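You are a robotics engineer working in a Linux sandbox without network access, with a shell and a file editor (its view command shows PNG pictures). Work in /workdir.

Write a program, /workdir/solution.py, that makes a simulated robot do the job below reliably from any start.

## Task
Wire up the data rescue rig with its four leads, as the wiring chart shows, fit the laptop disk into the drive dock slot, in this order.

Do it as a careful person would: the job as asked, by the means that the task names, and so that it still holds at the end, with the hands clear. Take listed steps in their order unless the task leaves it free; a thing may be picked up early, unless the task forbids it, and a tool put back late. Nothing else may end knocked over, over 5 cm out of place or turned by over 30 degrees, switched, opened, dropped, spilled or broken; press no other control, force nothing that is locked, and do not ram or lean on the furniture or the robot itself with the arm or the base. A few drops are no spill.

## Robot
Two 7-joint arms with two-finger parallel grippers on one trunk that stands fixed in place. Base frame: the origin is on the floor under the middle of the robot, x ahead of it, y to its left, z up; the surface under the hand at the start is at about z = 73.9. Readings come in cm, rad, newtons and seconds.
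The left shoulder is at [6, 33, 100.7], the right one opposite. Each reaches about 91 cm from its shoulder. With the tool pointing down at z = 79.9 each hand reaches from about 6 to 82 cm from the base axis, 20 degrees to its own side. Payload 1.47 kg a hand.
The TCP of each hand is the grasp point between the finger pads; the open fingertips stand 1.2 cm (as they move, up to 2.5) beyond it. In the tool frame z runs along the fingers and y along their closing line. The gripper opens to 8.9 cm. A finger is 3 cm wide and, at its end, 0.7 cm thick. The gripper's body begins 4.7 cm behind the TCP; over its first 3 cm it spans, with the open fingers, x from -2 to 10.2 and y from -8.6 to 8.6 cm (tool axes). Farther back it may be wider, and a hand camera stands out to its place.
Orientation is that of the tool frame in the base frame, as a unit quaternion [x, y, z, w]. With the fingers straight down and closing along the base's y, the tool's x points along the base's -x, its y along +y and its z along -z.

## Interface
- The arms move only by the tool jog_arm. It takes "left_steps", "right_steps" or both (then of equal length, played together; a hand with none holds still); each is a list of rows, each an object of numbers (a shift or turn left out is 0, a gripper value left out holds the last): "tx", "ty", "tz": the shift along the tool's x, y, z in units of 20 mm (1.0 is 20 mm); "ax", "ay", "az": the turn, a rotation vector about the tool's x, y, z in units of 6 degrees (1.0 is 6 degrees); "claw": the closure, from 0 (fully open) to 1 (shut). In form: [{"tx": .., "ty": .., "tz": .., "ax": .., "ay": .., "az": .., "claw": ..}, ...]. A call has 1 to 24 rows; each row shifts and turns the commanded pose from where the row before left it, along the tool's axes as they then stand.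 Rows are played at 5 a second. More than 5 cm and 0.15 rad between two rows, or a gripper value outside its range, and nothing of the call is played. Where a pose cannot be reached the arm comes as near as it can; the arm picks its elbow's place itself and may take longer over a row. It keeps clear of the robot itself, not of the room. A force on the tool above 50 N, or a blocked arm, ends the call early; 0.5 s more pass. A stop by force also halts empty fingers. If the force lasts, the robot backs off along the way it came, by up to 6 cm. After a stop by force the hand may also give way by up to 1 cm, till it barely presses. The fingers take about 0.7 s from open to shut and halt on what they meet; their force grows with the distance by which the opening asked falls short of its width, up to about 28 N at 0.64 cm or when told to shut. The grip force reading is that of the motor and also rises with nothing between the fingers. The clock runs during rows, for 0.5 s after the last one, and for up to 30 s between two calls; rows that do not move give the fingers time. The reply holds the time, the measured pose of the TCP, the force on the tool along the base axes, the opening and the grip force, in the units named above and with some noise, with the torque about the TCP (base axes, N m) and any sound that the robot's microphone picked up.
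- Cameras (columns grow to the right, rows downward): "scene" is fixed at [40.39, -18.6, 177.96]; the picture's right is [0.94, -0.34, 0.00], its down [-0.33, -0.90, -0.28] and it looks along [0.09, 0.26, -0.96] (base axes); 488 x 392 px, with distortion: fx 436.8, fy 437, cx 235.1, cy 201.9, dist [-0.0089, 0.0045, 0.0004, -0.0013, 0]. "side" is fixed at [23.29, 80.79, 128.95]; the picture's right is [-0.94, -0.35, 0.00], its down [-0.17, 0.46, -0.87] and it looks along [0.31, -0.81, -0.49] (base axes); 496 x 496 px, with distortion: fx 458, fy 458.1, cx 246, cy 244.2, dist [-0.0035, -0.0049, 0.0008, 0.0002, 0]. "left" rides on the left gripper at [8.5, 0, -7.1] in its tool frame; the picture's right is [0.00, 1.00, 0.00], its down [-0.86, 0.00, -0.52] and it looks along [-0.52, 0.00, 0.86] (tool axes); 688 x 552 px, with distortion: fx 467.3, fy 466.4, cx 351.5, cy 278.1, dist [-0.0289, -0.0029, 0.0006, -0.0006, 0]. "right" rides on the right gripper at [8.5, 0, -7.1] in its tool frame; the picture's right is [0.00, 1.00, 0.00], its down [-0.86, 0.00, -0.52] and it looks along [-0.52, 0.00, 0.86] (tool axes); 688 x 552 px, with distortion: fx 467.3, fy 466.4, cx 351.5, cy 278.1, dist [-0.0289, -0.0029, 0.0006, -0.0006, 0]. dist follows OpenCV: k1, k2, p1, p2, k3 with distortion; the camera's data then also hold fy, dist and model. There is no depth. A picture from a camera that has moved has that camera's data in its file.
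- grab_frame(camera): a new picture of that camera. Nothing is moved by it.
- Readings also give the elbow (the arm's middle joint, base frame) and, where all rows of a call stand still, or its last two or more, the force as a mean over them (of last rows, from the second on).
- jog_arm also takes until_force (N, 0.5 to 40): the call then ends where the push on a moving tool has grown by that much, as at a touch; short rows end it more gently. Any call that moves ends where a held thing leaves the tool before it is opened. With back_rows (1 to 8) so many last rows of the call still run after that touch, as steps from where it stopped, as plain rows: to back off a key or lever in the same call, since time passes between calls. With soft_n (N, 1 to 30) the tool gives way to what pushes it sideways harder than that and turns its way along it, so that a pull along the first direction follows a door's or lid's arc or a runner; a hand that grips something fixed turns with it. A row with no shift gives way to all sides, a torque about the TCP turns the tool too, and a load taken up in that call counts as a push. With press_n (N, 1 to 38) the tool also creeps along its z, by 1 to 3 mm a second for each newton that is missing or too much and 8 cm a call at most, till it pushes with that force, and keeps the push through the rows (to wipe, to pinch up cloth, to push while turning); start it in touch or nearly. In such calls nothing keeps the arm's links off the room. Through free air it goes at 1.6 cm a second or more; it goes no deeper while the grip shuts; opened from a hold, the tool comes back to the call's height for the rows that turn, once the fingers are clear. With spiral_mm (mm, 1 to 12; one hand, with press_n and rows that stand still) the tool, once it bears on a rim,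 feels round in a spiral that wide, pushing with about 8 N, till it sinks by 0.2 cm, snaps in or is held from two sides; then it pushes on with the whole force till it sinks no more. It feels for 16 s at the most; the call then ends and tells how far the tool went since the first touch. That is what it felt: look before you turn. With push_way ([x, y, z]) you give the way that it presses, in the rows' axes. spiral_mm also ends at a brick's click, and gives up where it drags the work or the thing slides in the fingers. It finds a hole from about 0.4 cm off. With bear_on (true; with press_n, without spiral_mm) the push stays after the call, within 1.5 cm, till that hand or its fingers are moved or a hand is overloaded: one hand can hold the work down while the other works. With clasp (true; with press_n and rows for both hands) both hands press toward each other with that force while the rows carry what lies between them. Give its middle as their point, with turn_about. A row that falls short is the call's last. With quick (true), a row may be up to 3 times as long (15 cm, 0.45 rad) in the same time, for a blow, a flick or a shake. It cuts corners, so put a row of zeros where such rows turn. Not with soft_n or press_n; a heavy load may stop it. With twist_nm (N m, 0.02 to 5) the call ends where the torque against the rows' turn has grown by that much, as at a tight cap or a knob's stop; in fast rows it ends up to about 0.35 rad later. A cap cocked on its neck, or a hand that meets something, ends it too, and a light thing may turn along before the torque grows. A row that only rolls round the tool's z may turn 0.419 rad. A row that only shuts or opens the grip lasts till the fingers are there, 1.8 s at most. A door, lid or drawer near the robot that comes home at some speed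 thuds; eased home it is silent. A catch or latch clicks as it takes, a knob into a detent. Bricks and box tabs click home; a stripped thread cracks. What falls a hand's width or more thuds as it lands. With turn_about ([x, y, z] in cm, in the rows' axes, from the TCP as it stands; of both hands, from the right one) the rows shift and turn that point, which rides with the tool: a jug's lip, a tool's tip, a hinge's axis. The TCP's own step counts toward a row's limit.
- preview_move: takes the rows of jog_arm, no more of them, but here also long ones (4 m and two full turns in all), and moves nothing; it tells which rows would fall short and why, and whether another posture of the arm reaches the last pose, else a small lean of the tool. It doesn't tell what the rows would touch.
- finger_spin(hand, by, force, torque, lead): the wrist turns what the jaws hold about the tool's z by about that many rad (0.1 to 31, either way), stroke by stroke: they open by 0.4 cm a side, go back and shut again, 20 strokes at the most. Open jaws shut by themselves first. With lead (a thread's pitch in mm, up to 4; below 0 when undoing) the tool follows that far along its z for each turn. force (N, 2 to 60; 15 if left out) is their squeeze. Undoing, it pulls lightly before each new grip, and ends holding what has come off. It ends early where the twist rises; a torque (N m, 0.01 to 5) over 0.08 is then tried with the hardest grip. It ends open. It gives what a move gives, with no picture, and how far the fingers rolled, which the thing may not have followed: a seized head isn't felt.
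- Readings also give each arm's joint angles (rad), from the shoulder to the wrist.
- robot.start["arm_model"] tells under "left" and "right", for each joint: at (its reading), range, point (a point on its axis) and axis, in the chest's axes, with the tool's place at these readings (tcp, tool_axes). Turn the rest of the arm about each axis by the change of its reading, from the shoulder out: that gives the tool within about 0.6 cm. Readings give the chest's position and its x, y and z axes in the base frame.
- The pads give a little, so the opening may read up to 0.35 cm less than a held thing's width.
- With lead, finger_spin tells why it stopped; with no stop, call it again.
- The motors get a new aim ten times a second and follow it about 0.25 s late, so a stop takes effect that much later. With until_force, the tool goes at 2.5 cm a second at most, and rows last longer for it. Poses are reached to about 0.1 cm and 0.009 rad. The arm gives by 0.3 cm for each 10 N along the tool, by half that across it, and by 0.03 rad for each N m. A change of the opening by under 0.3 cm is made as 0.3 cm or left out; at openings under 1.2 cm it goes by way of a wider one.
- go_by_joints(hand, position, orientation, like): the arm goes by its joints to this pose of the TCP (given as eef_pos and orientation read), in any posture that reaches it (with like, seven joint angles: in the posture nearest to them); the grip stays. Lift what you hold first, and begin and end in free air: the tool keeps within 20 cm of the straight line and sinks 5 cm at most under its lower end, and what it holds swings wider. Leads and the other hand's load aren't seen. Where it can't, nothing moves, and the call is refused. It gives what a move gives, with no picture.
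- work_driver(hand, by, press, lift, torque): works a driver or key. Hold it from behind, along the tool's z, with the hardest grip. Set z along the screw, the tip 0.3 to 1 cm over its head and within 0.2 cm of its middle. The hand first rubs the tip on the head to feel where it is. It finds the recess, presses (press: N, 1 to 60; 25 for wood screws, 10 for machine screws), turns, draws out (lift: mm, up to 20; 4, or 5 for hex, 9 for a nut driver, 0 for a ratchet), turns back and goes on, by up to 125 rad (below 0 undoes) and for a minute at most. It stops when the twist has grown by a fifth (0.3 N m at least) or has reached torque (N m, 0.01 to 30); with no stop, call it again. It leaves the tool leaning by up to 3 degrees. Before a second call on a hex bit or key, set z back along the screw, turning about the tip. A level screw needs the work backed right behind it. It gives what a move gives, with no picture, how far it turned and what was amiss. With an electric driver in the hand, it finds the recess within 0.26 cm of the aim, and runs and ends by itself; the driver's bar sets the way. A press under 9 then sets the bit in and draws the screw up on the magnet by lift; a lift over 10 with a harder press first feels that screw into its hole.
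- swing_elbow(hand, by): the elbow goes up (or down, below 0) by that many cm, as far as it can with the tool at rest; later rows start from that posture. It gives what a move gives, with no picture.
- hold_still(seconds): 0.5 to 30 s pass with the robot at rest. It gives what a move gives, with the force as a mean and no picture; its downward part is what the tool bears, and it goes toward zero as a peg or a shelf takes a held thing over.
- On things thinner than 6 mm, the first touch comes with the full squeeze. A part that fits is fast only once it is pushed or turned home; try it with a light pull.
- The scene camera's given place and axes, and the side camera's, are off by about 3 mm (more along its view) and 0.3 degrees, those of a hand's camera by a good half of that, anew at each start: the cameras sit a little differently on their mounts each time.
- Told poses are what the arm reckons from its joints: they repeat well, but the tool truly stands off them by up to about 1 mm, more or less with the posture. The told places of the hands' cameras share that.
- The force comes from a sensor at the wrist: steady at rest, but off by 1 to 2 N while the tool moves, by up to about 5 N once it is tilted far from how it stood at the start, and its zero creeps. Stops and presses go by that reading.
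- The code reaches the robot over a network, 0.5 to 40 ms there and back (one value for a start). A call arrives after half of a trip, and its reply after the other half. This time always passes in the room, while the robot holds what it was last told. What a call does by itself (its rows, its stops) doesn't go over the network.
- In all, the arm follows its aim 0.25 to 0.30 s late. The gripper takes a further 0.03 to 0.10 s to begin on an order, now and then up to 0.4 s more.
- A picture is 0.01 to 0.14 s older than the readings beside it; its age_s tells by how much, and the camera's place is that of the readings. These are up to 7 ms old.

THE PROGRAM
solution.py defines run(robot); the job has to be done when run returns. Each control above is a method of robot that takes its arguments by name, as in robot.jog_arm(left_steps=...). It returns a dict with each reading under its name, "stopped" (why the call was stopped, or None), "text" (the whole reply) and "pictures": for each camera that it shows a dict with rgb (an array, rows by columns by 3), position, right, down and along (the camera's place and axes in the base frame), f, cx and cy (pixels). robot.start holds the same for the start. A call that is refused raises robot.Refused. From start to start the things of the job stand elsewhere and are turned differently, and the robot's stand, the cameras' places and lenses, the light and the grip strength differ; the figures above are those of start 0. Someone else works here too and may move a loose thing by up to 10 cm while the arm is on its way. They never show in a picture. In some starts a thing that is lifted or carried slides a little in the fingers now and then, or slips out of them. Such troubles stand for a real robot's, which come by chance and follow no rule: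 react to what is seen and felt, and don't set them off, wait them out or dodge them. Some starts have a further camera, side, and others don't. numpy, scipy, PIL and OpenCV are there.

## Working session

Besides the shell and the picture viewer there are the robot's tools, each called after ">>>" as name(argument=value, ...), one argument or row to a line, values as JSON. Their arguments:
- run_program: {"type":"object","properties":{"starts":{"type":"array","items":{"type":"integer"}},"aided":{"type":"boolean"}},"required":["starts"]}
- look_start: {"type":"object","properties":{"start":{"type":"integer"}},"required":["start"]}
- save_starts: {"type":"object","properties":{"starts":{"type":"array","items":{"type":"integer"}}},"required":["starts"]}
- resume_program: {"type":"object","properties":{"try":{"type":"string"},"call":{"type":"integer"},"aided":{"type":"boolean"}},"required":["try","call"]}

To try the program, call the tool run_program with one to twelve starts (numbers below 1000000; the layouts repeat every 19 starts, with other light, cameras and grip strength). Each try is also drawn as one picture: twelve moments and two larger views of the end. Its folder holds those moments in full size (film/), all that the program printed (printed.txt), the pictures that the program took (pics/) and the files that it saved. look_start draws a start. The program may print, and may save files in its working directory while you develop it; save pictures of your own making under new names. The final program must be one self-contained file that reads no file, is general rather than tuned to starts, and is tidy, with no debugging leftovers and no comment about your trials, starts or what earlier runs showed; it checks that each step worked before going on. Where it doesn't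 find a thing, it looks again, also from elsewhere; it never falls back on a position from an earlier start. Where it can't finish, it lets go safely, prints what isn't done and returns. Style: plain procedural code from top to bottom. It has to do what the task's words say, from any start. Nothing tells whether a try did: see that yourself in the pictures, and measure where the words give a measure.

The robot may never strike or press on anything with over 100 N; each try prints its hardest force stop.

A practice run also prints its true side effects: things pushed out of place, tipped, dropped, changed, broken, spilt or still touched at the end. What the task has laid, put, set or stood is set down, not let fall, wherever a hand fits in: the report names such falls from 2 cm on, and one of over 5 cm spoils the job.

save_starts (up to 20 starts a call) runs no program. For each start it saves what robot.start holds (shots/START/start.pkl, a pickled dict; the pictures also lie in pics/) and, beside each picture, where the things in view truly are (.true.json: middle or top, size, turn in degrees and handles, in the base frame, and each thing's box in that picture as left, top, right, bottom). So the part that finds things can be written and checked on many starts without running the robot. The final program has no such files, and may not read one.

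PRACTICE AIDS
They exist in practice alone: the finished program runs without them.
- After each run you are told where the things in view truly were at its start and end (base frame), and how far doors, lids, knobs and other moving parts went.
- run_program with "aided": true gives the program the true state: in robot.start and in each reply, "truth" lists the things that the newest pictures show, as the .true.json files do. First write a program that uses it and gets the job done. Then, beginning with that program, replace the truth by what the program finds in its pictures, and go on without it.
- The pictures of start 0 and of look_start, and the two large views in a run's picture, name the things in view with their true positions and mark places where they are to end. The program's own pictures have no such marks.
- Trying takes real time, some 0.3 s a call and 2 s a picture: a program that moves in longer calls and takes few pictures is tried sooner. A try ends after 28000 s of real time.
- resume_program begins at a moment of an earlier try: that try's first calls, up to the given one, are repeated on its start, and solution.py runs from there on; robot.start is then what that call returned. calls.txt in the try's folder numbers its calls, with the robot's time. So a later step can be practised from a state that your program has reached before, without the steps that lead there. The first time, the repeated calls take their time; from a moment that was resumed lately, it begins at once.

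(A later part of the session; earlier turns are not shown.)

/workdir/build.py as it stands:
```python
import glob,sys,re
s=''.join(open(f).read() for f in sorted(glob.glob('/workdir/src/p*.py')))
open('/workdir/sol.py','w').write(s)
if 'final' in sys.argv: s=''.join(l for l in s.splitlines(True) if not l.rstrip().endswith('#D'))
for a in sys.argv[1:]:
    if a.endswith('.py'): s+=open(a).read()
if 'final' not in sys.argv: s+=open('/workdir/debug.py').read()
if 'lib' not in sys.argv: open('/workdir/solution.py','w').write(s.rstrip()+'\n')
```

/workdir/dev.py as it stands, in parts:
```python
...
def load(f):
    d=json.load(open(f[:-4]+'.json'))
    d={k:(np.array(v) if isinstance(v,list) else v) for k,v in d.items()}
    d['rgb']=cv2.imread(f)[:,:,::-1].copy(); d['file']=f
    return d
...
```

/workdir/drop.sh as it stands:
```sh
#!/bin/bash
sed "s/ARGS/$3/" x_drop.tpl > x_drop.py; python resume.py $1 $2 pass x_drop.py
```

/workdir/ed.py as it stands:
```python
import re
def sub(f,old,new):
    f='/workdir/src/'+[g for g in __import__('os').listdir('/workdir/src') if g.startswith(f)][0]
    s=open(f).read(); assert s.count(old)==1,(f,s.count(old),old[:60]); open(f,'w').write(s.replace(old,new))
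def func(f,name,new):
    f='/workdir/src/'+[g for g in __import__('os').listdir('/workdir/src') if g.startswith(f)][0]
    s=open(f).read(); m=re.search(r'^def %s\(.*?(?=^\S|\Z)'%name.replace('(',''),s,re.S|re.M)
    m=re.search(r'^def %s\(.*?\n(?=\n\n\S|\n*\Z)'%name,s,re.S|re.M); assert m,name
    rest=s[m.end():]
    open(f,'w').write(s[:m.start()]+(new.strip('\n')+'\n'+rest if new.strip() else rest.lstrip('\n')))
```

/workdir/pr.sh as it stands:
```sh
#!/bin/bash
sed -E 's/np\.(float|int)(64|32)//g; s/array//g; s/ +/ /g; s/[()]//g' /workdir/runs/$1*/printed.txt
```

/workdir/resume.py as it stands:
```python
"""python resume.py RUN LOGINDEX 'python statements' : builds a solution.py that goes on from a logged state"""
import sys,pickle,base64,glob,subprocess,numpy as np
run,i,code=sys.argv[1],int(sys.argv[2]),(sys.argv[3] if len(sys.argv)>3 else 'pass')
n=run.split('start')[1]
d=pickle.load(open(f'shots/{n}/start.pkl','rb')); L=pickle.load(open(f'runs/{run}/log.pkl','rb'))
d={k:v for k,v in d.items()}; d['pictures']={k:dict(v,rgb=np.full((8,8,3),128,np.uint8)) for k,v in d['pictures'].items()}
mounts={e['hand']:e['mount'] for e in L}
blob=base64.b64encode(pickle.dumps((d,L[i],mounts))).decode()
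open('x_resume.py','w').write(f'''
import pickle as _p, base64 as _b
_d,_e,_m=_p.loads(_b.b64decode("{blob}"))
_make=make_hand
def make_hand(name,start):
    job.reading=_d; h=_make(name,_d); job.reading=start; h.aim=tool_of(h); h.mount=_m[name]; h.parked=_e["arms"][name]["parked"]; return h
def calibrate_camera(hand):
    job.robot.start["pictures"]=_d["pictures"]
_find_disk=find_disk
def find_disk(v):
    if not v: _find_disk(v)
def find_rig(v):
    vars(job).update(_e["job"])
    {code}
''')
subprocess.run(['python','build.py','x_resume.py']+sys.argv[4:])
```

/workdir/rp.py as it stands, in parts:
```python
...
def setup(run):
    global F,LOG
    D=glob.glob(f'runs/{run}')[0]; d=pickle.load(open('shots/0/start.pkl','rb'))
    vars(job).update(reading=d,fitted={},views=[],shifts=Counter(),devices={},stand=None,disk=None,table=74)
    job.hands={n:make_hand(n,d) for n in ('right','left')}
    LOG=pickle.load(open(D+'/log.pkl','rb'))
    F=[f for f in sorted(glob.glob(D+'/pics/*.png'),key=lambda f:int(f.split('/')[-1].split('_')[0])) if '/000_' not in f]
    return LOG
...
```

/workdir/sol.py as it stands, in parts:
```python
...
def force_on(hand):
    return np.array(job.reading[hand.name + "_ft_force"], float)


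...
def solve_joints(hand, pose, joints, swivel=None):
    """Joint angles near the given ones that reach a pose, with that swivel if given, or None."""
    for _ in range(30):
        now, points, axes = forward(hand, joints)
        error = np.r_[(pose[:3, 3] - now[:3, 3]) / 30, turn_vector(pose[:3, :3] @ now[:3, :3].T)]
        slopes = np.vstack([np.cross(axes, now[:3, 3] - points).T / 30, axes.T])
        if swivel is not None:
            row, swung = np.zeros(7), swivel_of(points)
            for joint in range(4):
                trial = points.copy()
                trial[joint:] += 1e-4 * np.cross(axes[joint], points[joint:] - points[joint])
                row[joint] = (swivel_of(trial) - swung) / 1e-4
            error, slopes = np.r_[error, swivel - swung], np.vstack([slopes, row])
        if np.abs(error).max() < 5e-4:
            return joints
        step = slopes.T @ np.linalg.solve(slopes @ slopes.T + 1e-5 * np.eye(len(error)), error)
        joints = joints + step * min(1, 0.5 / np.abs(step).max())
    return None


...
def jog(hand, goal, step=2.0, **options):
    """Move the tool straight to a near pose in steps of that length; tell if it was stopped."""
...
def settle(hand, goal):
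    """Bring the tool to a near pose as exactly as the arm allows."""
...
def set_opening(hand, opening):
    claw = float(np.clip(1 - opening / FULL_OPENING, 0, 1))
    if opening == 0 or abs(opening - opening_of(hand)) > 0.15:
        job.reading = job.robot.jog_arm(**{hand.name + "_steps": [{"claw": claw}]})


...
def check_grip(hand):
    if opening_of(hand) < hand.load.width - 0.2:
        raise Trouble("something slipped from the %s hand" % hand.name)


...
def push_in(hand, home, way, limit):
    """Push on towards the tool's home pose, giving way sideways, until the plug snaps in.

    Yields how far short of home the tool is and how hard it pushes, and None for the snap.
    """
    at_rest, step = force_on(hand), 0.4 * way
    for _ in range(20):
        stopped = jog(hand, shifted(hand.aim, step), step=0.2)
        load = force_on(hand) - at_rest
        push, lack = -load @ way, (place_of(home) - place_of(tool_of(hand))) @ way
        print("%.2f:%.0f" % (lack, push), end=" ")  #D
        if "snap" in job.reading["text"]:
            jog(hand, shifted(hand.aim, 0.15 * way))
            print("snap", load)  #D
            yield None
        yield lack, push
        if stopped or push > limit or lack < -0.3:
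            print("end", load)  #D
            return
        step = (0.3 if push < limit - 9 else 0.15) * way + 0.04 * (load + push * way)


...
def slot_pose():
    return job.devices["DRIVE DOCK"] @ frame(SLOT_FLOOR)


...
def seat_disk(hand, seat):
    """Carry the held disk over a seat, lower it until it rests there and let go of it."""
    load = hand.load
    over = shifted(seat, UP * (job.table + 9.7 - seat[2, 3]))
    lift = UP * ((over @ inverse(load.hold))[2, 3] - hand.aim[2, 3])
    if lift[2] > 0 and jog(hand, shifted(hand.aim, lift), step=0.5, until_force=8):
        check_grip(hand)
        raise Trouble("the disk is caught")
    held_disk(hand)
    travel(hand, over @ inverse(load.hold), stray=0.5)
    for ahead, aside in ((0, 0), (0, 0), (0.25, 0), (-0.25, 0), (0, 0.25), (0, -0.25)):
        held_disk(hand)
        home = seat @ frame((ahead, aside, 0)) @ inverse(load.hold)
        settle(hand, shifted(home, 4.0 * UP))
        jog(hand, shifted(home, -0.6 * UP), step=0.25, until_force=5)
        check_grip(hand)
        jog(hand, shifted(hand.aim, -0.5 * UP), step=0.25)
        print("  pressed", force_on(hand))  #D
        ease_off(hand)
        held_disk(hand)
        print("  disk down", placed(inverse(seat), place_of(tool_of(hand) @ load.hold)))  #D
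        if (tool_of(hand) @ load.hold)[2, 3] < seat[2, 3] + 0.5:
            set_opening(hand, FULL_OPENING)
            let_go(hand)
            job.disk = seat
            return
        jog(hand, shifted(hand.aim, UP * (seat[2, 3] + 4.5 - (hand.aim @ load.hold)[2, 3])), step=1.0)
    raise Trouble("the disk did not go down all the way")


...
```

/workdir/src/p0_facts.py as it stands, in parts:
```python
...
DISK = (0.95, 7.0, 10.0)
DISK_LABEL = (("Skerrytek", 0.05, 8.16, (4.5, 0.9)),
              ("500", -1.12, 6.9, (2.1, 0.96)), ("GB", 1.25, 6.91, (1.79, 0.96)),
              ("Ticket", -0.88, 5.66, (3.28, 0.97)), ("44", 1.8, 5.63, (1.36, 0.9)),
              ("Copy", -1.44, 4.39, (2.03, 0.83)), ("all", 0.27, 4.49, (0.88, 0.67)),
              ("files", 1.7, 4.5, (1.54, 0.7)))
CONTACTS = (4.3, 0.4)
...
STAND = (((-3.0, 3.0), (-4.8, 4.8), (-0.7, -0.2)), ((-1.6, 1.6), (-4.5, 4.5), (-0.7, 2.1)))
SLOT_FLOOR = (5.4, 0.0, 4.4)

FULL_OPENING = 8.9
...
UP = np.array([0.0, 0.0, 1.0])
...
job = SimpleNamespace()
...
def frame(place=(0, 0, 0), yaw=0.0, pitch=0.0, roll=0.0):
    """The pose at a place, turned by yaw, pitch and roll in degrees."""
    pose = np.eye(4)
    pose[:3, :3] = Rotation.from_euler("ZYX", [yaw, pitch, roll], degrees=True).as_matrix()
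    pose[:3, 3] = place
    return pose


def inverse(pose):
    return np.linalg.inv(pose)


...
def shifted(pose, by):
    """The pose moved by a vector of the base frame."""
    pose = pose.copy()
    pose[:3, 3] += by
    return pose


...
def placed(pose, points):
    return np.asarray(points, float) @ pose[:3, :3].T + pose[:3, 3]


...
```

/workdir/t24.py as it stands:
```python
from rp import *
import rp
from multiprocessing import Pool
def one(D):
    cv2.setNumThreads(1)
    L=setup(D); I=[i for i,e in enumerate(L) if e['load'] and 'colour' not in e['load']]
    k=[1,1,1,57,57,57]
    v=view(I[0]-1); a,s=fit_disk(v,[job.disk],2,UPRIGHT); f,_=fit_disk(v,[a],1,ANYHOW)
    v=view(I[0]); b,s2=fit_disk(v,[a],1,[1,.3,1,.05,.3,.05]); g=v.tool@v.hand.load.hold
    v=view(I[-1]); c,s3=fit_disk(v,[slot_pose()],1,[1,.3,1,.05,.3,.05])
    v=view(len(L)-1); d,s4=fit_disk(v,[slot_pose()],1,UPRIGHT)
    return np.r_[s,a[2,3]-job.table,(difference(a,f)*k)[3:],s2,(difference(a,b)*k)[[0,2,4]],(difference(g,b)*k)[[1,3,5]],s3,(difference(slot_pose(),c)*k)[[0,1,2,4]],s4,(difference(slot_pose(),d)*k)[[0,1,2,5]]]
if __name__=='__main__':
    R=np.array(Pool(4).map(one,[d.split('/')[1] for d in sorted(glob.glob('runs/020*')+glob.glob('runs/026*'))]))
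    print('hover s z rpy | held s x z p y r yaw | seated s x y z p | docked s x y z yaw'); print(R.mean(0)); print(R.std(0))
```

```bash
cd /workdir && python - <<'E'
from ed import *
sub('p0','''(("Skerrytek", 0.05, 8.16, (4.5, 0.9)),
              ("500", -1.12, 6.9, (2.1, 0.96)), ("GB", 1.25, 6.91, (1.79, 0.96)),
              ("Ticket", -0.88, 5.66, (3.28, 0.97)), ("44", 1.8, 5.63, (1.36, 0.9)),
              ("Copy", -1.44, 4.39, (2.03, 0.83)), ("all", 0.27, 4.49, (0.88, 0.67)),
              ("files", 1.7, 4.5, (1.54, 0.7)))''','''(("Skerrytek", 0.05, 8.14, (4.48, 0.9)),
              ("500", -1.11, 6.88, (2.09, 0.96)), ("GB", 1.24, 6.89, (1.77, 0.96)),
              ("Ticket", -0.87, 5.65, (3.27, 0.97)), ("44", 1.79, 5.61, (1.35, 0.9)),
              ("Copy", -1.43, 4.39, (2.02, 0.82)), ("all", 0.27, 4.48, (0.87, 0.66)),
              ("files", 1.7, 4.49, (1.53, 0.69)))''')
sub('p7','((0, 0), (0, 0), (0.25, 0), (-0.25, 0), (0, 0.25), (0, -0.25))','((0, 0), (-0.25, 0), (0.25, 0), (0, 0.25), (0, -0.25), (-0.5, 0), (0.5, 0))')
sub('p7','''        settle(hand, shifted(home, 4.0 * UP))
        jog(hand, shifted(home, -0.6 * UP), step=0.25, until_force=5)
        check_grip(hand)
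        jog(hand, shifted(hand.aim, -0.5 * UP), step=0.25)
        print("  pressed", force_on(hand))  #D
''','''        settle(hand, shifted(home, 3.8 * UP))
        for _ in push_in(hand, shifted(home, -0.5 * UP), -UP, 12):
            check_grip(hand)
''')
sub('p6','    for _ in range(20):\n        stopped','    for _ in range(30):\n        stopped')
sub('p6','''giving way sideways, until the plug snaps in.

    Yields how far short of home the tool is and how hard it pushes, and None for the snap.''','''giving way sideways, up to a limit of force.

    Yields how far short of home the tool is and how hard it pushes, and None for a plug's snap.''')
E
python build.py lib; python t24.py; ./drop.sh 020_start84 65 "6,1.2,0,8,0"
```

```text
hover s z rpy | held s x z p y r yaw | seated s x y z p | docked s x y z yaw
[ 0.96  0.71  1.04  0.32  0.97  0.92 -0.01  0.01  0.35  0.14  1.11  1.91  0.9   0.02  0.18  0.01  1.47  0.96  0.06 -0.01 -0.02  0.12]
[0.   0.04 0.25 0.15 0.24 0.01 0.03 0.02 0.13 0.03 0.2  0.35 0.02 0.1  0.05 0.04 0.71 0.   0.09 0.04 0.06 0.14]
```

>>> resume_program(
  try="020_start84",
  call=457,
)

```text
start 84: the program ran to its end; ended at 687 s after 85 calls; force stops 0; side effects: none; picture: runs/030_start84/film.png
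truly, at the start (base frame, cm): red power lead middle [45.8, 17.2, 74.3]; red power plug middle [56.6, 19.0, 74.6], turned -94.0 degrees; red power plug middle [56.3, 14.1, 74.6], turned -94.0 degrees; blue data lead middle [41.2, 4.3, 74.3]; blue data plug middle [49.3, 11.7, 74.5], turned -61.0 degrees; blue data plug middle [51.8, 7.3, 74.5], turned -61.0 degrees; yellow network lead middle [43.4, -18.5, 74.3]; yellow network plug middle [54.4, -17.4, 74.7], turned -98.0 degrees; yellow network plug middle [53.8, -22.4, 74.7], turned -98.0 degrees; black video lead middle [38.2, -30.5, 74.3]; black video plug middle [51.7, -26.1, 74.6], turned -93.0 degrees; black video plug middle [51.3, -36.1, 74.6], turned -93.0 degrees; laptop disk middle [49.1, 36.7, 79.7], turned 18.0 degrees; drive dock slot top [67.3, 14.1, 78.4], turned -91.0 degrees; drive stand middle [49.1, 36.7, 75.4], turned 18.0 degrees
truly, at the end (base frame, cm): red power lead middle [50.8, 22.7, 76.5]; red power plug middle [61.0, 28.2, 78.5], turned -91.0 degrees; red power plug middle [60.9, 17.0, 78.5], turned -90.0 degrees; blue data lead middle [50.5, 6.5, 76.6]; blue data plug middle [60.8, 11.4, 78.5], turned -90.0 degrees; blue data plug middle [60.7, 1.5, 78.5], turned -91.0 degrees; yellow network lead middle [50.4, -19.8, 76.4]; yellow network plug middle [60.7, -14.1, 78.5], turned -90.0 degrees; yellow network plug middle [60.6, -25.8, 78.5], turned -91.0 degrees; black video lead middle [50.1, -24.7, 76.5]; black video plug middle [60.5, -8.9, 78.5], turned -90.0 degrees; black video plug middle [60.2, -40.8, 78.5], turned -91.0 degrees; laptop disk middle [67.3, 14.2, 83.4], turned -90.0 degrees; drive dock slot top [67.3, 14.1, 78.4], turned -91.0 degrees; drive stand middle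 [49.0, 36.7, 75.4], turned 18.0 degrees; return label middle [48.4, 58.9, 81.6], turned -91.0 degrees
```

```bash
cd /workdir && ./pr.sh $(ls runs | tail -1) | cut -c1-250 | tail -n +5 | head -30
```

```text
Note: something slipped from the left hand
#2 docked [ 0. 0.39 -0.01] 0.22
#3 lying 0.489 [ 1. 0.05 -0.02] -0.12
 lying 0.918 [-1. 0.01 -0.08] 0.28
 lying 0.463 [1. 0.02 0.07] -1.42
disk anew [-15.6 29.37 0.9 ] [-1. 0.01 -0.08] 0.92
 disk plan left -1 [-1.3 0. 8.4] [ 0.98 0. -0.17] [5.4 0.02 4.4 ] 0
#4 lying 0.948 [-1. -0.03 -0.04] -0.04
 disk again [ 0.31 0.01 0.1 0.67 -2.21 -2.05] 0.95
 disk width 7.06 [0.2 0.6 0.7] 0.1
#5 held disk [ 0. -0.04 -0.01 -0.03 0.85 0.44] 0.94
#6 held disk [ 0.01 -0.02 -0. 0.11 -0.1 0.12] 0.94
#7 held disk [ 0.06 -0.01 0.01 0.22 -0.35 0.02] 0.93
3.94:-0 3.64:0 3.34:-0 3.15:3 3.12:8 3.06:8 3.05:9 3.04:12 end [-2.7 1.5 12.4]
#8 held disk [ 0.06 0.01 -0.01 0.35 -0.45 -0.45] 0.93
 disk down [-0.06 0.15 2.46]
#9 held disk [ 0. 0.01 0. 0.32 -0.03 -0.39] 0.93
3.91:0 3.59:0 3.32:0 2.97:1 2.71:0 2.43:0 2.07:0 1.76:0 1.52:0 1.22:0 0.92:0 0.62:1 0.60:5 0.59:7 0.58:9 0.58:11 0.57:13 end [-1.9 0.1 12.7]
#10 held disk [ 0.7 0.73 0.28 6.98 -2.44 -10.31] 0.34
 disk down [-0.11 0.04 0.08]
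#11 docked [ 0. 0.12 -0.13] 0.93

 END 8 687 
```

```bash
cd /workdir && ls runs/026_start88; python - <<'E'
import json,glob
print(sorted(int(x.split('/')[1]) for x in glob.glob('shots/*')))
d=json.load(open(glob.glob('shots/84/**/*scene*.true.json',recursive=True)[0]))
print([t for t in (d if isinstance(d,list) else d.get('things',d)) if 'slot' in str(t) or 'disk' in str(t)])
E
cat > t25.py <<'E'
from rp import *
T={88:(65.2,17.9),89:(74.3,12.9),90:(72.7,10.5),91:(63.6,20.3),92:(67.7,16.0),93:(67.0,9.8),94:(69.5,9.3),95:(67.4,23.1),96:(64.3,1.3),104:(62.3,16.8),106:(69.7,15.7),103:(67.3,14.1)}
P={88:(58.8,17.15),89:(67.9,13.7),90:(66.3,10.8),91:(57.1,20.3),92:(61.2,16.2),93:(60.55,9.9),94:(63.05,10.1),95:(60.95,22.9),96:(57.85,1.6),104:(55.85,17.3),106:(63.3,15.9),103:(60.85,14.2)}
R=[]
for n,t in T.items():
    L=setup(f'026_start{n}'); vars(job).update(L[-1]['job'])
    s=re.findall(r'socket \[\s*(\S+)',open(f'runs/026_start{n}/printed.txt').read())
    R.append(np.r_[placed(inverse(slot_pose()),(*t,0))[:2],np.linalg.norm(np.array(t)-P[n]),np.mean([float(x) for x in s[-3:]])])
print(np.array(R).T,np.mean(R,0))
E
python t25.py
```

```text
calls.txt
film
film.png
log.pkl
pics
printed.txt
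solution.py
[0, 1, 2, 3, 4, 5, 6, 7, 8, 9, 10, 11, 12, 13, 14, 15, 16, 17, 18, 19, 49, 65, 79, 81, 84]
[{'name': 'laptop disk', 'centre': [49.1, 36.7, 79.7], 'size': [7.0, 1.0, 10.0], 'yaw': 18.0, 'tilt': 0, 'foot_top_z': [74.7, 84.7], 'box': [150, 337, 181, 350]}, {'name': 'drive dock slot', 'top': [67.3, 14.1, 78.4], 'size': [7.1, 1.1], 'yaw': -91.0}]
[[-0.22 -0.12 -0.07  0.02 -0.05 -0.02  0.   -0.21  0.1  -0.12  0.08  0.16]
 [ 0.04  0.09 -0.02 -0.    0.1   0.04  0.08 -0.03  0.02  0.14  0.08 -0.03]
 [ 6.44  6.45  6.41  6.5   6.5   6.45  6.5   6.45  6.46  6.47  6.4   6.45]
 [-0.11  0.05  0.03  0.03 -0.04 -0.13 -0.   -0.05  0.12 -0.02  0.03  0.06]] [-0.04  0.04  6.46 -0.  ]
```

```bash
cd /workdir && python - <<'E'
from ed import *
sub('p0','SLOT_FLOOR = (5.4,','SLOT_FLOOR = (5.32,')
sub('p7','((0, 0), (-0.25, 0), (0.25, 0), (0, 0.25), (0, -0.25), (-0.5, 0), (0.5, 0))','((0, 0), (-0.2, 0), (0.2, 0), (-0.4, 0), (0.4, 0), (0, 0.2), (0, -0.2))')
E
cat > x_drops.py <<'E'

_seat=seat_disk
def seat_disk(hand, slot):
    if job.shifts["dropped"]: return _seat(hand, slot)
    job.shifts["dropped"]=1
    load = hand.load
    r=np.random.default_rng(int(abs(job.disk[0,3])*1e5))
    s=r.choice([-1,1]); h, dx, pitch = r.uniform(3,9), s*r.uniform(.7,1.4), s*r.uniform(2,8)
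    print("DROP",h,dx,pitch)
    jog(hand, shifted(hand.aim, UP * h), step=1.0)
    jog(hand, job.disk @ frame((dx, 0, h), 0, pitch) @ inverse(load.hold), step=1.0)
    set_opening(hand, FULL_OPENING); job.robot.hold_still(seconds=1); jog(hand, shifted(hand.aim, UP * 5), step=1.0); set_opening(hand, 0)
    check_grip(hand)
E
python build.py x_drops.py
```

```text
(no output)
```

>>> run_program(
  starts=[109,97,98,99,100,101,102,105,107,108,110,113],
)

```text
start 109: the program ran to its end; ended at 1530 s after 1433 calls; force stops 0; side effects: none; picture: runs/031_start109/film.png
truly, at the start (base frame, cm): red power lead middle [47.9, 23.5, 74.1]; red power plug middle [58.3, 26.7, 74.4], turned -86.0 degrees; red power plug middle [58.7, 21.7, 74.4], turned -86.0 degrees; blue data lead middle [48.6, 3.7, 74.1]; blue data plug middle [59.5, 3.5, 74.3], turned -104.0 degrees; blue data plug middle [58.3, -1.3, 74.3], turned -104.0 degrees; yellow network lead middle [47.9, -24.3, 74.1]; yellow network plug middle [56.0, -16.7, 74.5], turned -60.0 degrees; yellow network plug middle [58.5, -21.0, 74.5], turned -60.0 degrees; black video lead middle [44.3, -43.1, 74.0]; black video plug middle [53.3, -32.2, 74.3], turned -60.0 degrees; black video plug middle [58.3, -40.9, 74.3], turned -60.0 degrees; laptop disk middle [50.3, 32.8, 79.5], turned -1.0 degrees; drive dock slot top [72.7, 10.5, 78.2], turned -93.0 degrees; drive stand middle [50.3, 32.8, 75.2], turned -1.0 degrees
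truly, at the end (base frame, cm): red power lead middle [56.6, 19.7, 76.2]; red power plug middle [66.9, 24.8, 78.3], turned -92.0 degrees; red power plug middle [66.4, 13.6, 78.3], turned -93.0 degrees; blue data lead middle [55.7, 3.6, 76.3]; blue data plug middle [66.2, 8.0, 78.3], turned -92.0 degrees; blue data plug middle [65.7, -1.8, 78.3], turned -93.0 degrees; yellow network lead middle [54.7, -22.8, 76.2]; yellow network plug middle [65.2, -17.4, 78.3], turned -92.0 degrees; yellow network plug middle [64.7, -29.1, 78.3], turned -93.0 degrees; black video lead middle [54.2, -27.7, 76.3]; black video plug middle [65.2, -12.2, 78.3], turned -92.0 degrees; black video plug middle [63.8, -44.1, 78.3], turned -93.0 degrees; laptop disk middle [59.2, 40.2, 74.3], turned -34.0 degrees; drive stand middle [50.2, 32.8, 75.2], turned -1.0 degrees; return label middle [55.4, 55.9, 81.3], turned -93.0 degrees; label feeder middle [60.5, 55.7, 77.5], turned -93.0 degrees

start 97: the program ran to its end; ended at 662 s after 497 calls; force stops 0; side effects: none; picture: runs/031_start97/film.png
truly, at the start (base frame, cm): red power lead middle [37.8, 4.1, 74.2]; red power plug middle [46.3, 10.9, 74.5], turned -65.0 degrees; red power plug middle [48.4, 6.3, 74.5], turned -67.0 degrees; blue data lead middle [38.9, -5.6, 74.2]; blue data plug middle [48.4, 0.4, 74.4], turned -69.0 degrees; blue data plug middle [49.5, -4.3, 74.4], turned -69.0 degrees; yellow network lead middle [38.4, -30.5, 74.2]; yellow network plug middle [48.6, -26.0, 74.6], turned -79.0 degrees; yellow network plug middle [49.5, -31.0, 74.6], turned -79.0 degrees; black video lead middle [26.9, -37.1, 74.2]; black video plug middle [41.1, -36.0, 74.5], turned -107.0 degrees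; black video plug middle [38.2, -45.6, 74.4], turned -106.0 degrees; laptop disk middle [55.5, 27.6, 79.6], turned 19.0 degrees; drive dock slot top [65.5, 4.1, 78.3], turned -96.0 degrees; drive stand middle [55.5, 27.6, 75.3], turned 19.0 degrees
truly, at the end (base frame, cm): red power lead middle [50.1, 14.5, 76.6]; red power plug middle [60.7, 18.8, 78.3], turned -98.0 degrees; red power plug middle [59.4, 7.7, 78.5], turned -99.0 degrees; blue data lead middle [48.1, -1.6, 76.4]; blue data plug middle [58.8, 2.1, 78.4], turned -96.0 degrees; blue data plug middle [57.7, -7.8, 78.4], turned -97.0 degrees; yellow network lead middle [45.3, -27.9, 76.3]; yellow network plug middle [56.1, -23.3, 78.4], turned -96.0 degrees; yellow network plug middle [54.8, -34.9, 78.4], turned -97.0 degrees; black video lead middle [44.5, -32.8, 76.4]; black video plug middle [56.5, -18.1, 78.4], turned -96.0 degrees; black video plug middle [53.0, -49.8, 78.4], turned -97.0 degrees; laptop disk middle [55.4, 15.2, 76.8], turned 141.0 degrees; drive dock slot top [65.5, 4.1, 78.3], turned -96.0 degrees; return label middle [51.2, 50.5, 81.4], turned -96.0 degrees; drive stand middle [55.5, 27.6, 75.3], turned 19.0 degrees

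start 98: the program ran to its end; ended at 937 s after 613 calls; force stops 1, the hardest at 62 N; side effects: none; picture: runs/031_start98/film.png
truly, at the start (base frame, cm): red power lead middle [42.1, 28.7, 74.2]; red power plug middle [52.1, 24.4, 74.5], turned -127.0 degrees; red power plug middle [49.1, 20.4, 74.5], turned -127.0 degrees; blue data lead middle [41.9, 8.6, 74.2]; blue data plug middle [51.8, 13.2, 74.4], turned -78.0 degrees; blue data plug middle [52.9, 8.3, 74.4], turned -78.0 degrees; yellow network lead middle [38.9, -6.2, 74.2]; yellow network plug middle [49.3, -2.4, 74.6], turned -83.0 degrees; yellow network plug middle [49.9, -7.4, 74.6], turned -83.0 degrees; black video lead middle [27.3, -24.4, 74.0]; black video plug middle [41.5, -24.6, 74.4], turned -112.0 degrees; black video plug middle [37.8, -34.0, 74.4], turned -111.0 degrees; laptop disk middle [56.8, 40.3, 79.6], turned 24.0 degrees; drive dock slot top [66.4, 12.1, 78.3], turned -94.0 degrees; drive stand middle [56.8, 40.3, 75.3], turned 24.0 degrees; return label middle [50.6, 58.0, 81.4], turned -94.0 degrees
truly, at the end (base frame, cm): red power lead middle [50.6, 21.7, 76.4]; red power plug middle [61.1, 26.5, 78.4], turned -94.0 degrees; red power plug middle [60.2, 15.4, 78.4], turned -95.0 degrees; blue data lead middle [49.2, 5.7, 76.4]; blue data plug middle [59.8, 9.8, 78.4], turned -94.0 degrees; blue data plug middle [59.0, 0.0, 78.4], turned -95.0 degrees; yellow network lead middle [47.3, -20.6, 76.3]; yellow network plug middle [58.0, -15.7, 78.4], turned -94.0 degrees; yellow network plug middle [57.1, -27.3, 78.4], turned -95.0 degrees; black video lead middle [46.7, -25.5, 76.4]; black video plug middle [58.2, -10.4, 78.4], turned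 -94.0 degrees; black video plug middle [55.7, -42.2, 78.4], turned -95.0 degrees; laptop disk middle [54.3, 46.5, 75.8], turned -1.0 degrees; drive dock slot top [66.4, 12.1, 78.3], turned -94.0 degrees; return label middle [52.1, 58.3, 81.4], turned -73.0 degrees; drive stand middle [56.8, 40.3, 75.3], turned 24.0 degrees

start 99: the program ran to its end; ended at 750 s after 571 calls; force stops 0; side effects: none; picture: runs/031_start99/film.png
truly, at the start (base frame, cm): red power lead middle [39.0, 23.2, 73.7]; red power plug middle [49.8, 21.8, 74.0], turned -111.0 degrees; red power plug middle [48.0, 17.1, 74.0], turned -111.0 degrees; blue data lead middle [45.4, -4.0, 73.7]; blue data plug middle [56.3, -3.4, 73.9], turned -100.0 degrees; blue data plug middle [55.4, -8.3, 73.9], turned -100.0 degrees; yellow network lead middle [45.9, -15.9, 73.7]; yellow network plug middle [57.0, -17.0, 74.1], turned -109.0 degrees; yellow network plug middle [55.4, -21.7, 74.1], turned -109.0 degrees; black video lead middle [44.3, -41.5, 73.7]; black video plug middle [51.9, -29.5, 74.0], turned -53.0 degrees; black video plug middle [57.9, -37.5, 74.0], turned -53.0 degrees; laptop disk middle [40.1, 33.6, 79.1], turned -24.0 degrees; drive dock slot top [65.2, 11.4, 77.8], turned -85.0 degrees; drive stand middle [40.1, 33.6, 74.8], turned -24.0 degrees
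truly, at the end (base frame, cm): red power lead middle [48.0, 18.4, 75.9]; red power plug middle [57.6, 24.8, 77.9], turned -85.0 degrees; red power plug middle [58.5, 13.7, 77.9], turned -85.0 degrees; blue data lead middle [49.2, 2.3, 76.0]; blue data plug middle [59.0, 8.0, 77.9], turned -85.0 degrees; blue data plug middle [59.8, -1.8, 77.9], turned -85.0 degrees; yellow network lead middle [51.6, -24.0, 75.8]; yellow network plug middle [61.4, -17.3, 77.9], turned -85.0 degrees; yellow network plug middle [62.4, -29.0, 77.9], turned -85.0 degrees; black video lead middle [51.8, -28.9, 75.9]; black video plug middle [60.7, -12.2, 77.9], turned -85.0 degrees; black video plug middle [63.4, -44.0, 77.9], turned -85.0 degrees; laptop disk middle [65.2, 11.3, 82.8], turned -85.0 degrees; drive dock slot top [65.2, 11.4, 77.8], turned -85.0 degrees; drive stand middle [40.1, 33.7, 74.8], turned -24.0 degrees; return label middle [42.1, 54.1, 81.0], turned -85.0 degrees

start 100: the program ran to its end; ended at 657 s after 511 calls; force stops 0; side effects: none; picture: runs/031_start100/film.png
truly, at the start (base frame, cm): red power lead middle [42.1, 17.3, 75.3]; red power plug middle [52.1, 21.6, 75.6], turned -80.0 degrees; red power plug middle [52.9, 16.7, 75.6], turned -80.0 degrees; blue data lead middle [39.4, -8.9, 75.2]; blue data plug middle [49.3, -4.3, 75.5], turned -78.0 degrees; blue data plug middle [50.3, -9.2, 75.5], turned -78.0 degrees; yellow network lead middle [37.1, -25.3, 75.3]; yellow network plug middle [47.8, -22.4, 75.7], turned -88.0 degrees; yellow network plug middle [48.0, -27.4, 75.7], turned -88.0 degrees; black video lead middle [35.1, -40.9, 75.2]; black video plug middle [48.3, -35.7, 75.5], turned -89.0 degrees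; black video plug middle [48.4, -45.7, 75.5], turned -89.0 degrees; laptop disk middle [38.0, 29.4, 80.7], turned -22.0 degrees; drive dock slot top [64.2, 8.6, 79.4], turned -94.0 degrees; drive stand middle [38.0, 29.4, 76.3], turned -22.0 degrees; return label middle [47.7, 54.3, 82.5], turned -94.0 degrees
truly, at the end (base frame, cm): red power lead middle [48.3, 18.1, 77.4]; red power plug middle [58.7, 23.0, 79.5], turned -94.0 degrees; red power plug middle [58.0, 11.9, 79.5], turned -94.0 degrees; blue data lead middle [47.1, 2.0, 77.5]; blue data plug middle [57.6, 6.3, 79.4], turned -94.0 degrees; blue data plug middle [56.9, -3.6, 79.5], turned -94.0 degrees; yellow network lead middle [45.5, -24.3, 77.4]; yellow network plug middle [56.1, -19.2, 79.5], turned -93.0 degrees; yellow network plug middle [55.4, -30.8, 79.5], turned -94.0 degrees; black video lead middle [45.0, -29.3, 77.5]; black video plug middle [56.3, -14.0, 79.5], turned -93.0 degrees; black video plug middle [54.2, -45.8, 79.5], turned -94.0 degrees; laptop disk middle [64.2, 8.6, 84.4], turned -94.0 degrees; drive dock slot top [64.2, 8.6, 79.4], turned -94.0 degrees; drive stand middle [38.0, 29.5, 76.3], turned -22.0 degrees; return label middle [47.7, 54.3, 82.5], turned -94.0 degrees

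start 101: the program ran to its end; ended at 694 s after 546 calls; force stops 0; side effects: none; picture: runs/031_start101/film.png
truly, at the start (base frame, cm): red power lead middle [48.3, 22.8, 75.2]; red power plug middle [58.5, 26.7, 75.4], turned -82.0 degrees; red power plug middle [59.2, 21.8, 75.4], turned -82.0 degrees; blue data lead middle [47.6, 5.6, 75.1]; blue data plug middle [57.3, 0.6, 75.3], turned -131.0 degrees; blue data plug middle [54.0, -3.2, 75.3], turned -131.0 degrees; yellow network lead middle [44.9, -15.0, 75.2]; yellow network plug middle [55.8, -12.7, 75.5], turned -92.0 degrees; yellow network plug middle [55.7, -17.7, 75.5], turned -91.0 degrees; black video lead middle [34.0, -26.7, 75.1]; black video plug middle [48.0, -24.3, 75.4], turned -101.0 degrees; black video plug middle [46.1, -34.2, 75.4], turned -101.0 degrees; laptop disk middle [50.8, 39.2, 80.6], turned 5.0 degrees; drive dock slot top [72.3, 13.3, 79.2], turned -97.0 degrees; drive stand middle [50.8, 39.2, 76.2], turned 5.0 degrees
truly, at the end (base frame, cm): red power lead middle [56.8, 23.6, 77.3]; red power plug middle [67.5, 27.9, 79.3], turned -97.0 degrees; red power plug middle [66.2, 16.8, 79.3], turned -97.0 degrees; blue data lead middle [55.0, 6.5, 77.6]; blue data plug middle [65.5, 11.3, 79.3], turned -97.0 degrees; blue data plug middle [64.4, 1.4, 79.3], turned -97.0 degrees; yellow network lead middle [51.8, -18.6, 77.3]; yellow network plug middle [62.7, -14.1, 79.4], turned -97.0 degrees; yellow network plug middle [61.3, -25.7, 79.3], turned -97.0 degrees; black video lead middle [50.9, -23.5, 77.4]; black video plug middle [63.0, -8.9, 79.4], turned -96.0 degrees; black video plug middle [59.3, -40.5, 79.3], turned -97.0 degrees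; laptop disk middle [72.2, 13.3, 84.2], turned -97.0 degrees; drive dock slot top [72.3, 13.3, 79.2], turned -97.0 degrees; drive stand middle [50.8, 39.2, 76.2], turned 5.0 degrees; return label middle [58.3, 59.8, 82.4], turned -97.0 degrees

start 102: the program ran to its end; ended at 887 s after 639 calls; force stops 0; side effects: none; picture: runs/031_start102/film.png
truly, at the start (base frame, cm): red power lead middle [39.2, 9.9, 74.6]; red power plug middle [49.8, 12.4, 74.9], turned -90.0 degrees; red power plug middle [49.8, 7.4, 74.9], turned -90.0 degrees; blue data lead middle [53.5, 5.6, 74.6]; blue data plug middle [61.9, 12.9, 74.8], turned -66.0 degrees; blue data plug middle [63.9, 8.3, 74.8], turned -66.0 degrees; yellow network lead middle [56.7, -21.4, 74.6]; yellow network plug middle [64.2, -13.2, 75.0], turned -56.0 degrees; yellow network plug middle [67.0, -17.4, 75.0], turned -56.0 degrees; black video lead middle [46.8, -38.4, 74.6]; black video plug middle [55.9, -27.5, 74.9], turned -61.0 degrees; black video plug middle [60.8, -36.2, 74.9], turned -61.0 degrees; laptop disk middle [49.9, 32.0, 80.0], turned 35.0 degrees; drive dock slot top [73.9, 11.8, 78.7], turned -84.0 degrees; drive stand middle [49.9, 32.0, 75.7], turned 35.0 degrees
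truly, at the end (base frame, cm): red power lead middle [56.5, 18.3, 76.7]; red power plug middle [65.9, 24.9, 78.8], turned -83.0 degrees; red power plug middle [67.2, 13.8, 78.8], turned -84.0 degrees; blue data lead middle [58.3, 1.7, 76.9]; blue data plug middle [67.8, 8.2, 78.8], turned -84.0 degrees; blue data plug middle [68.9, -1.6, 78.8], turned -84.0 degrees; yellow network lead middle [61.3, -24.0, 76.7]; yellow network plug middle [70.9, -17.1, 78.8], turned -83.0 degrees; yellow network plug middle [72.2, -28.7, 78.8], turned -84.0 degrees; black video lead middle [61.6, -28.9, 76.8]; black video plug middle [70.1, -11.9, 78.8], turned -83.0 degrees; black video plug middle [73.7, -43.6, 78.8], turned -84.0 degrees; laptop disk middle [53.1, 27.0, 76.2], turned 35.0 degrees; return label middle [49.6, 53.8, 81.9], turned -84.0 degrees; drive stand middle [49.8, 32.0, 75.7], turned 35.0 degrees; label feeder middle [54.7, 54.4, 78.1], turned -84.0 degrees

start 105: the program ran to its end; ended at 746 s after 574 calls; force stops 0; side effects: none; picture: runs/031_start105/film.png
truly, at the start (base frame, cm): red power lead middle [40.9, 24.5, 74.3]; red power plug middle [51.1, 28.3, 74.6], turned -83.0 degrees; red power plug middle [51.8, 23.4, 74.6], turned -83.0 degrees; blue data lead middle [42.9, 5.6, 74.3]; blue data plug middle [52.1, 11.5, 74.5], turned -70.0 degrees; blue data plug middle [53.8, 6.8, 74.5], turned -70.0 degrees; yellow network lead middle [38.8, -12.5, 74.3]; yellow network plug middle [49.8, -14.4, 74.7], turned -113.0 degrees; yellow network plug middle [47.8, -19.0, 74.7], turned -113.0 degrees; black video lead middle [28.3, -35.3, 74.3]; black video plug middle [38.9, -26.0, 74.6], turned -69.0 degrees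; black video plug middle [42.4, -35.3, 74.6], turned -69.0 degrees; laptop disk middle [45.0, 41.9, 79.7], turned 28.0 degrees; drive dock slot top [63.6, 16.1, 78.4], turned -92.0 degrees; drive stand middle [45.0, 41.9, 75.4], turned 28.0 degrees
truly, at the end (base frame, cm): red power lead middle [47.4, 25.0, 76.4]; red power plug middle [57.7, 30.3, 78.5], turned -92.0 degrees; red power plug middle [57.3, 19.1, 78.5], turned -92.0 degrees; blue data lead middle [46.7, 8.9, 76.6]; blue data plug middle [57.1, 13.5, 78.5], turned -92.0 degrees; blue data plug middle [56.7, 3.6, 78.5], turned -92.0 degrees; yellow network lead middle [45.9, -17.4, 76.4]; yellow network plug middle [56.4, -12.0, 78.5], turned -92.0 degrees; yellow network plug middle [56.0, -23.7, 78.5], turned -92.0 degrees; black video lead middle [45.5, -22.4, 76.5]; black video plug middle [56.4, -6.8, 78.5], turned -92.0 degrees; black video plug middle [55.2, -38.7, 78.5], turned -92.0 degrees; laptop disk middle [63.6, 16.1, 83.4], turned -92.0 degrees; drive dock slot top [63.6, 16.1, 78.4], turned -92.0 degrees; drive stand middle [44.9, 41.9, 75.4], turned 28.0 degrees; return label middle [45.8, 61.2, 81.6], turned -92.0 degrees

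start 107: the program ran to its end; ended at 533 s after 425 calls; force stops 0; side effects: none; picture: runs/031_start107/film.png
truly, at the start (base frame, cm): red power lead middle [42.3, 27.1, 73.7]; red power plug middle [52.7, 30.2, 74.0], turned -87.0 degrees; red power plug middle [53.0, 25.2, 74.0], turned -87.0 degrees; blue data lead middle [41.7, 9.4, 73.7]; blue data plug middle [49.3, 17.3, 73.9], turned -57.0 degrees; blue data plug middle [52.0, 13.1, 73.9], turned -57.0 degrees; yellow network lead middle [45.6, -9.2, 73.8]; yellow network plug middle [56.7, -9.1, 74.1], turned -103.0 degrees; yellow network plug middle [55.6, -14.0, 74.1], turned -103.0 degrees; black video lead middle [38.4, -31.1, 73.7]; black video plug middle [49.7, -22.5, 74.0], turned -73.0 degrees; black video plug middle [52.6, -32.0, 74.0], turned -73.0 degrees; laptop disk middle [51.8, 43.6, 79.1], turned 17.0 degrees; drive dock slot top [65.2, 17.8, 77.8], turned -84.0 degrees; drive stand middle [51.8, 43.6, 74.8], turned 17.0 degrees; return label middle [41.1, 59.9, 81.0], turned -84.0 degrees
truly, at the end (base frame, cm): red power lead middle [47.9, 24.2, 75.9]; red power plug middle [57.3, 31.0, 77.9], turned -81.0 degrees; red power plug middle [58.5, 19.9, 77.9], turned -84.0 degrees; blue data lead middle [49.5, 8.4, 76.0]; blue data plug middle [59.1, 14.3, 77.9], turned -84.0 degrees; blue data plug middle [60.2, 4.5, 77.9], turned -85.0 degrees; yellow network lead middle [52.6, -17.8, 75.9]; yellow network plug middle [62.1, -11.0, 77.9], turned -84.0 degrees; yellow network plug middle [63.4, -22.6, 77.9], turned -84.0 degrees; black video lead middle [52.9, -22.8, 76.0]; black video plug middle [61.3, -5.8, 77.9], turned -84.0 degrees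; black video plug middle [64.9, -37.6, 77.9], turned -84.0 degrees; laptop disk middle [54.1, 35.3, 73.9], turned 9.0 degrees; drive dock slot top [65.2, 17.8, 77.8], turned -84.0 degrees; return label middle [41.1, 59.9, 81.0], turned -84.0 degrees; drive stand middle [51.8, 43.6, 74.8], turned 16.0 degrees

start 108: the program ran to its end; ended at 555 s after 460 calls; force stops 0; side effects: none; picture: runs/031_start108/film.png
truly, at the start (base frame, cm): red power lead middle [44.3, 22.7, 74.0]; red power plug middle [55.2, 22.7, 74.3], turned -103.0 degrees; red power plug middle [54.1, 17.8, 74.3], turned -103.0 degrees; blue data lead middle [53.3, 7.7, 74.0]; blue data plug middle [63.7, 11.2, 74.2], turned -84.0 degrees; blue data plug middle [64.2, 6.3, 74.2], turned -84.0 degrees; yellow network lead middle [49.1, -14.0, 74.0]; yellow network plug middle [60.5, -15.9, 74.4], turned -110.0 degrees; yellow network plug middle [57.8, -20.0, 74.4], turned -108.0 degrees; black video lead middle [38.6, -22.3, 74.0]; black video plug middle [51.7, -26.9, 74.2], turned -130.0 degrees; black video plug middle [45.9, -34.7, 74.2], turned -130.0 degrees; laptop disk middle [59.0, 33.0, 79.4], turned -16.0 degrees; drive dock slot top [74.3, 12.9, 78.1], turned -97.0 degrees; drive stand middle [59.0, 33.0, 75.1], turned -16.0 degrees
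truly, at the end (base frame, cm): red power lead middle [58.9, 23.2, 76.2]; red power plug middle [69.5, 27.6, 78.2], turned -97.0 degrees; red power plug middle [68.2, 16.5, 78.2], turned -97.0 degrees; blue data lead middle [56.8, 7.2, 76.2]; blue data plug middle [67.6, 10.9, 78.2], turned -97.0 degrees; blue data plug middle [66.4, 1.1, 78.2], turned -97.0 degrees; yellow network lead middle [53.9, -19.1, 76.1]; yellow network plug middle [64.8, -14.4, 78.2], turned -96.0 degrees; yellow network plug middle [63.4, -26.0, 78.2], turned -97.0 degrees; black video lead middle [53.1, -23.9, 76.2]; black video plug middle [65.2, -9.3, 78.2], turned -96.0 degrees; black video plug middle [61.4, -40.9, 78.2], turned -97.0 degrees; laptop disk middle [74.2, 12.9, 83.1], turned -97.0 degrees; drive dock slot top [74.3, 12.9, 78.1], turned -97.0 degrees; drive stand middle [59.0, 33.0, 75.1], turned -16.0 degrees; return label middle [60.2, 59.4, 81.2], turned -97.0 degrees

start 110: the program ran to its end; ended at 655 s after 496 calls; force stops 0; side effects: none; picture: runs/031_start110/film.png
truly, at the start (base frame, cm): red power lead middle [34.8, 29.2, 74.0]; red power plug middle [44.7, 24.6, 74.2], turned -128.0 degrees; red power plug middle [41.6, 20.7, 74.2], turned -128.0 degrees; blue data lead middle [41.8, 8.7, 73.9]; blue data plug middle [51.8, 13.1, 74.1], turned -79.0 degrees; blue data plug middle [52.7, 8.2, 74.1], turned -79.0 degrees; yellow network lead middle [31.5, -1.4, 74.0]; yellow network plug middle [42.7, -0.9, 74.3], turned -100.0 degrees; yellow network plug middle [41.7, -5.8, 74.3], turned -100.0 degrees; black video lead middle [30.0, -28.5, 73.9]; black video plug middle [41.0, -19.5, 74.2], turned -71.0 degrees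; black video plug middle [44.2, -29.0, 74.2], turned -71.0 degrees; laptop disk middle [46.7, 39.8, 79.4], turned -24.0 degrees; drive dock slot top [63.6, 20.3, 78.1], turned -90.0 degrees; drive stand middle [46.7, 39.8, 75.0], turned -24.0 degrees; return label middle [44.1, 64.8, 81.2], turned -90.0 degrees
truly, at the end (base frame, cm): red power lead middle [47.3, 28.6, 75.6]; red power plug middle [57.1, 34.3, 78.1], turned -90.0 degrees; red power plug middle [57.1, 23.1, 78.1], turned -90.0 degrees; blue data lead middle [46.9, 12.6, 76.2]; blue data plug middle [57.1, 17.5, 78.2], turned -90.0 degrees; blue data plug middle [57.1, 7.6, 78.2], turned -90.0 degrees; yellow network lead middle [47.1, -13.8, 76.1]; yellow network plug middle [57.3, -8.0, 78.2], turned -90.0 degrees; yellow network plug middle [57.4, -19.6, 78.1], turned -90.0 degrees; black video lead middle [46.9, -18.7, 76.2]; black video plug middle [57.1, -2.8, 78.2], turned -89.0 degrees; black video plug middle [57.2, -34.7, 78.1], turned -90.0 degrees; laptop disk middle [43.7, 32.9, 74.7], turned -22.0 degrees; drive dock slot top [63.6, 20.3, 78.1], turned -90.0 degrees; drive stand middle [46.6, 39.8, 75.0], turned -24.0 degrees; return label middle [44.1, 64.8, 81.2], turned -90.0 degrees

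start 113: the program ran to its end; ended at 1570 s after 1445 calls; force stops 0; side effects: none; picture: runs/031_start113/film.png
truly, at the start (base frame, cm): red power lead middle [50.1, 24.2, 74.7]; red power plug middle [61.2, 25.8, 75.0], turned -112.0 degrees; red power plug middle [59.3, 21.2, 75.0], turned -112.0 degrees; blue data lead middle [45.8, 5.8, 74.7]; blue data plug middle [56.7, 6.2, 74.9], turned -101.0 degrees; blue data plug middle [55.7, 1.3, 74.9], turned -101.0 degrees; yellow network lead middle [42.6, -7.8, 74.7]; yellow network plug middle [53.5, -5.6, 75.1], turned -92.0 degrees; yellow network plug middle [53.4, -10.6, 75.1], turned -91.0 degrees; black video lead middle [28.8, -20.0, 74.5]; black video plug middle [43.0, -19.0, 74.9], turned -106.0 degrees; black video plug middle [40.2, -28.6, 74.9], turned -106.0 degrees; laptop disk middle [50.3, 31.3, 80.1], turned -44.0 degrees; drive dock slot top [69.5, 9.3, 78.8], turned -97.0 degrees; drive stand middle [50.3, 31.3, 75.8], turned -44.0 degrees
truly, at the end (base frame, cm): red power lead middle [54.4, 17.7, 76.9]; red power plug middle [64.8, 24.0, 78.9], turned -97.0 degrees; red power plug middle [63.4, 12.9, 78.9], turned -97.0 degrees; blue data lead middle [52.0, 3.6, 77.0]; blue data plug middle [62.7, 7.3, 78.9], turned -97.0 degrees; blue data plug middle [61.5, -2.5, 78.9], turned -97.0 degrees; yellow network lead middle [49.0, -22.6, 76.8]; yellow network plug middle [59.9, -18.1, 78.9], turned -97.0 degrees; yellow network plug middle [58.5, -29.6, 78.9], turned -97.0 degrees; black video lead middle [48.2, -27.4, 76.9]; black video plug middle [60.3, -12.8, 78.9], turned -97.0 degrees; black video plug middle [56.5, -44.5, 78.9], turned -97.0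 degrees; laptop disk middle [48.9, 43.4, 74.9], turned 37.0 degrees; drive stand middle [50.2, 31.3, 75.8], turned -44.0 degrees; return label middle [55.6, 55.8, 81.9], turned -97.0 degrees; label feeder middle [60.6, 55.2, 78.1], turned -97.0 degrees
```

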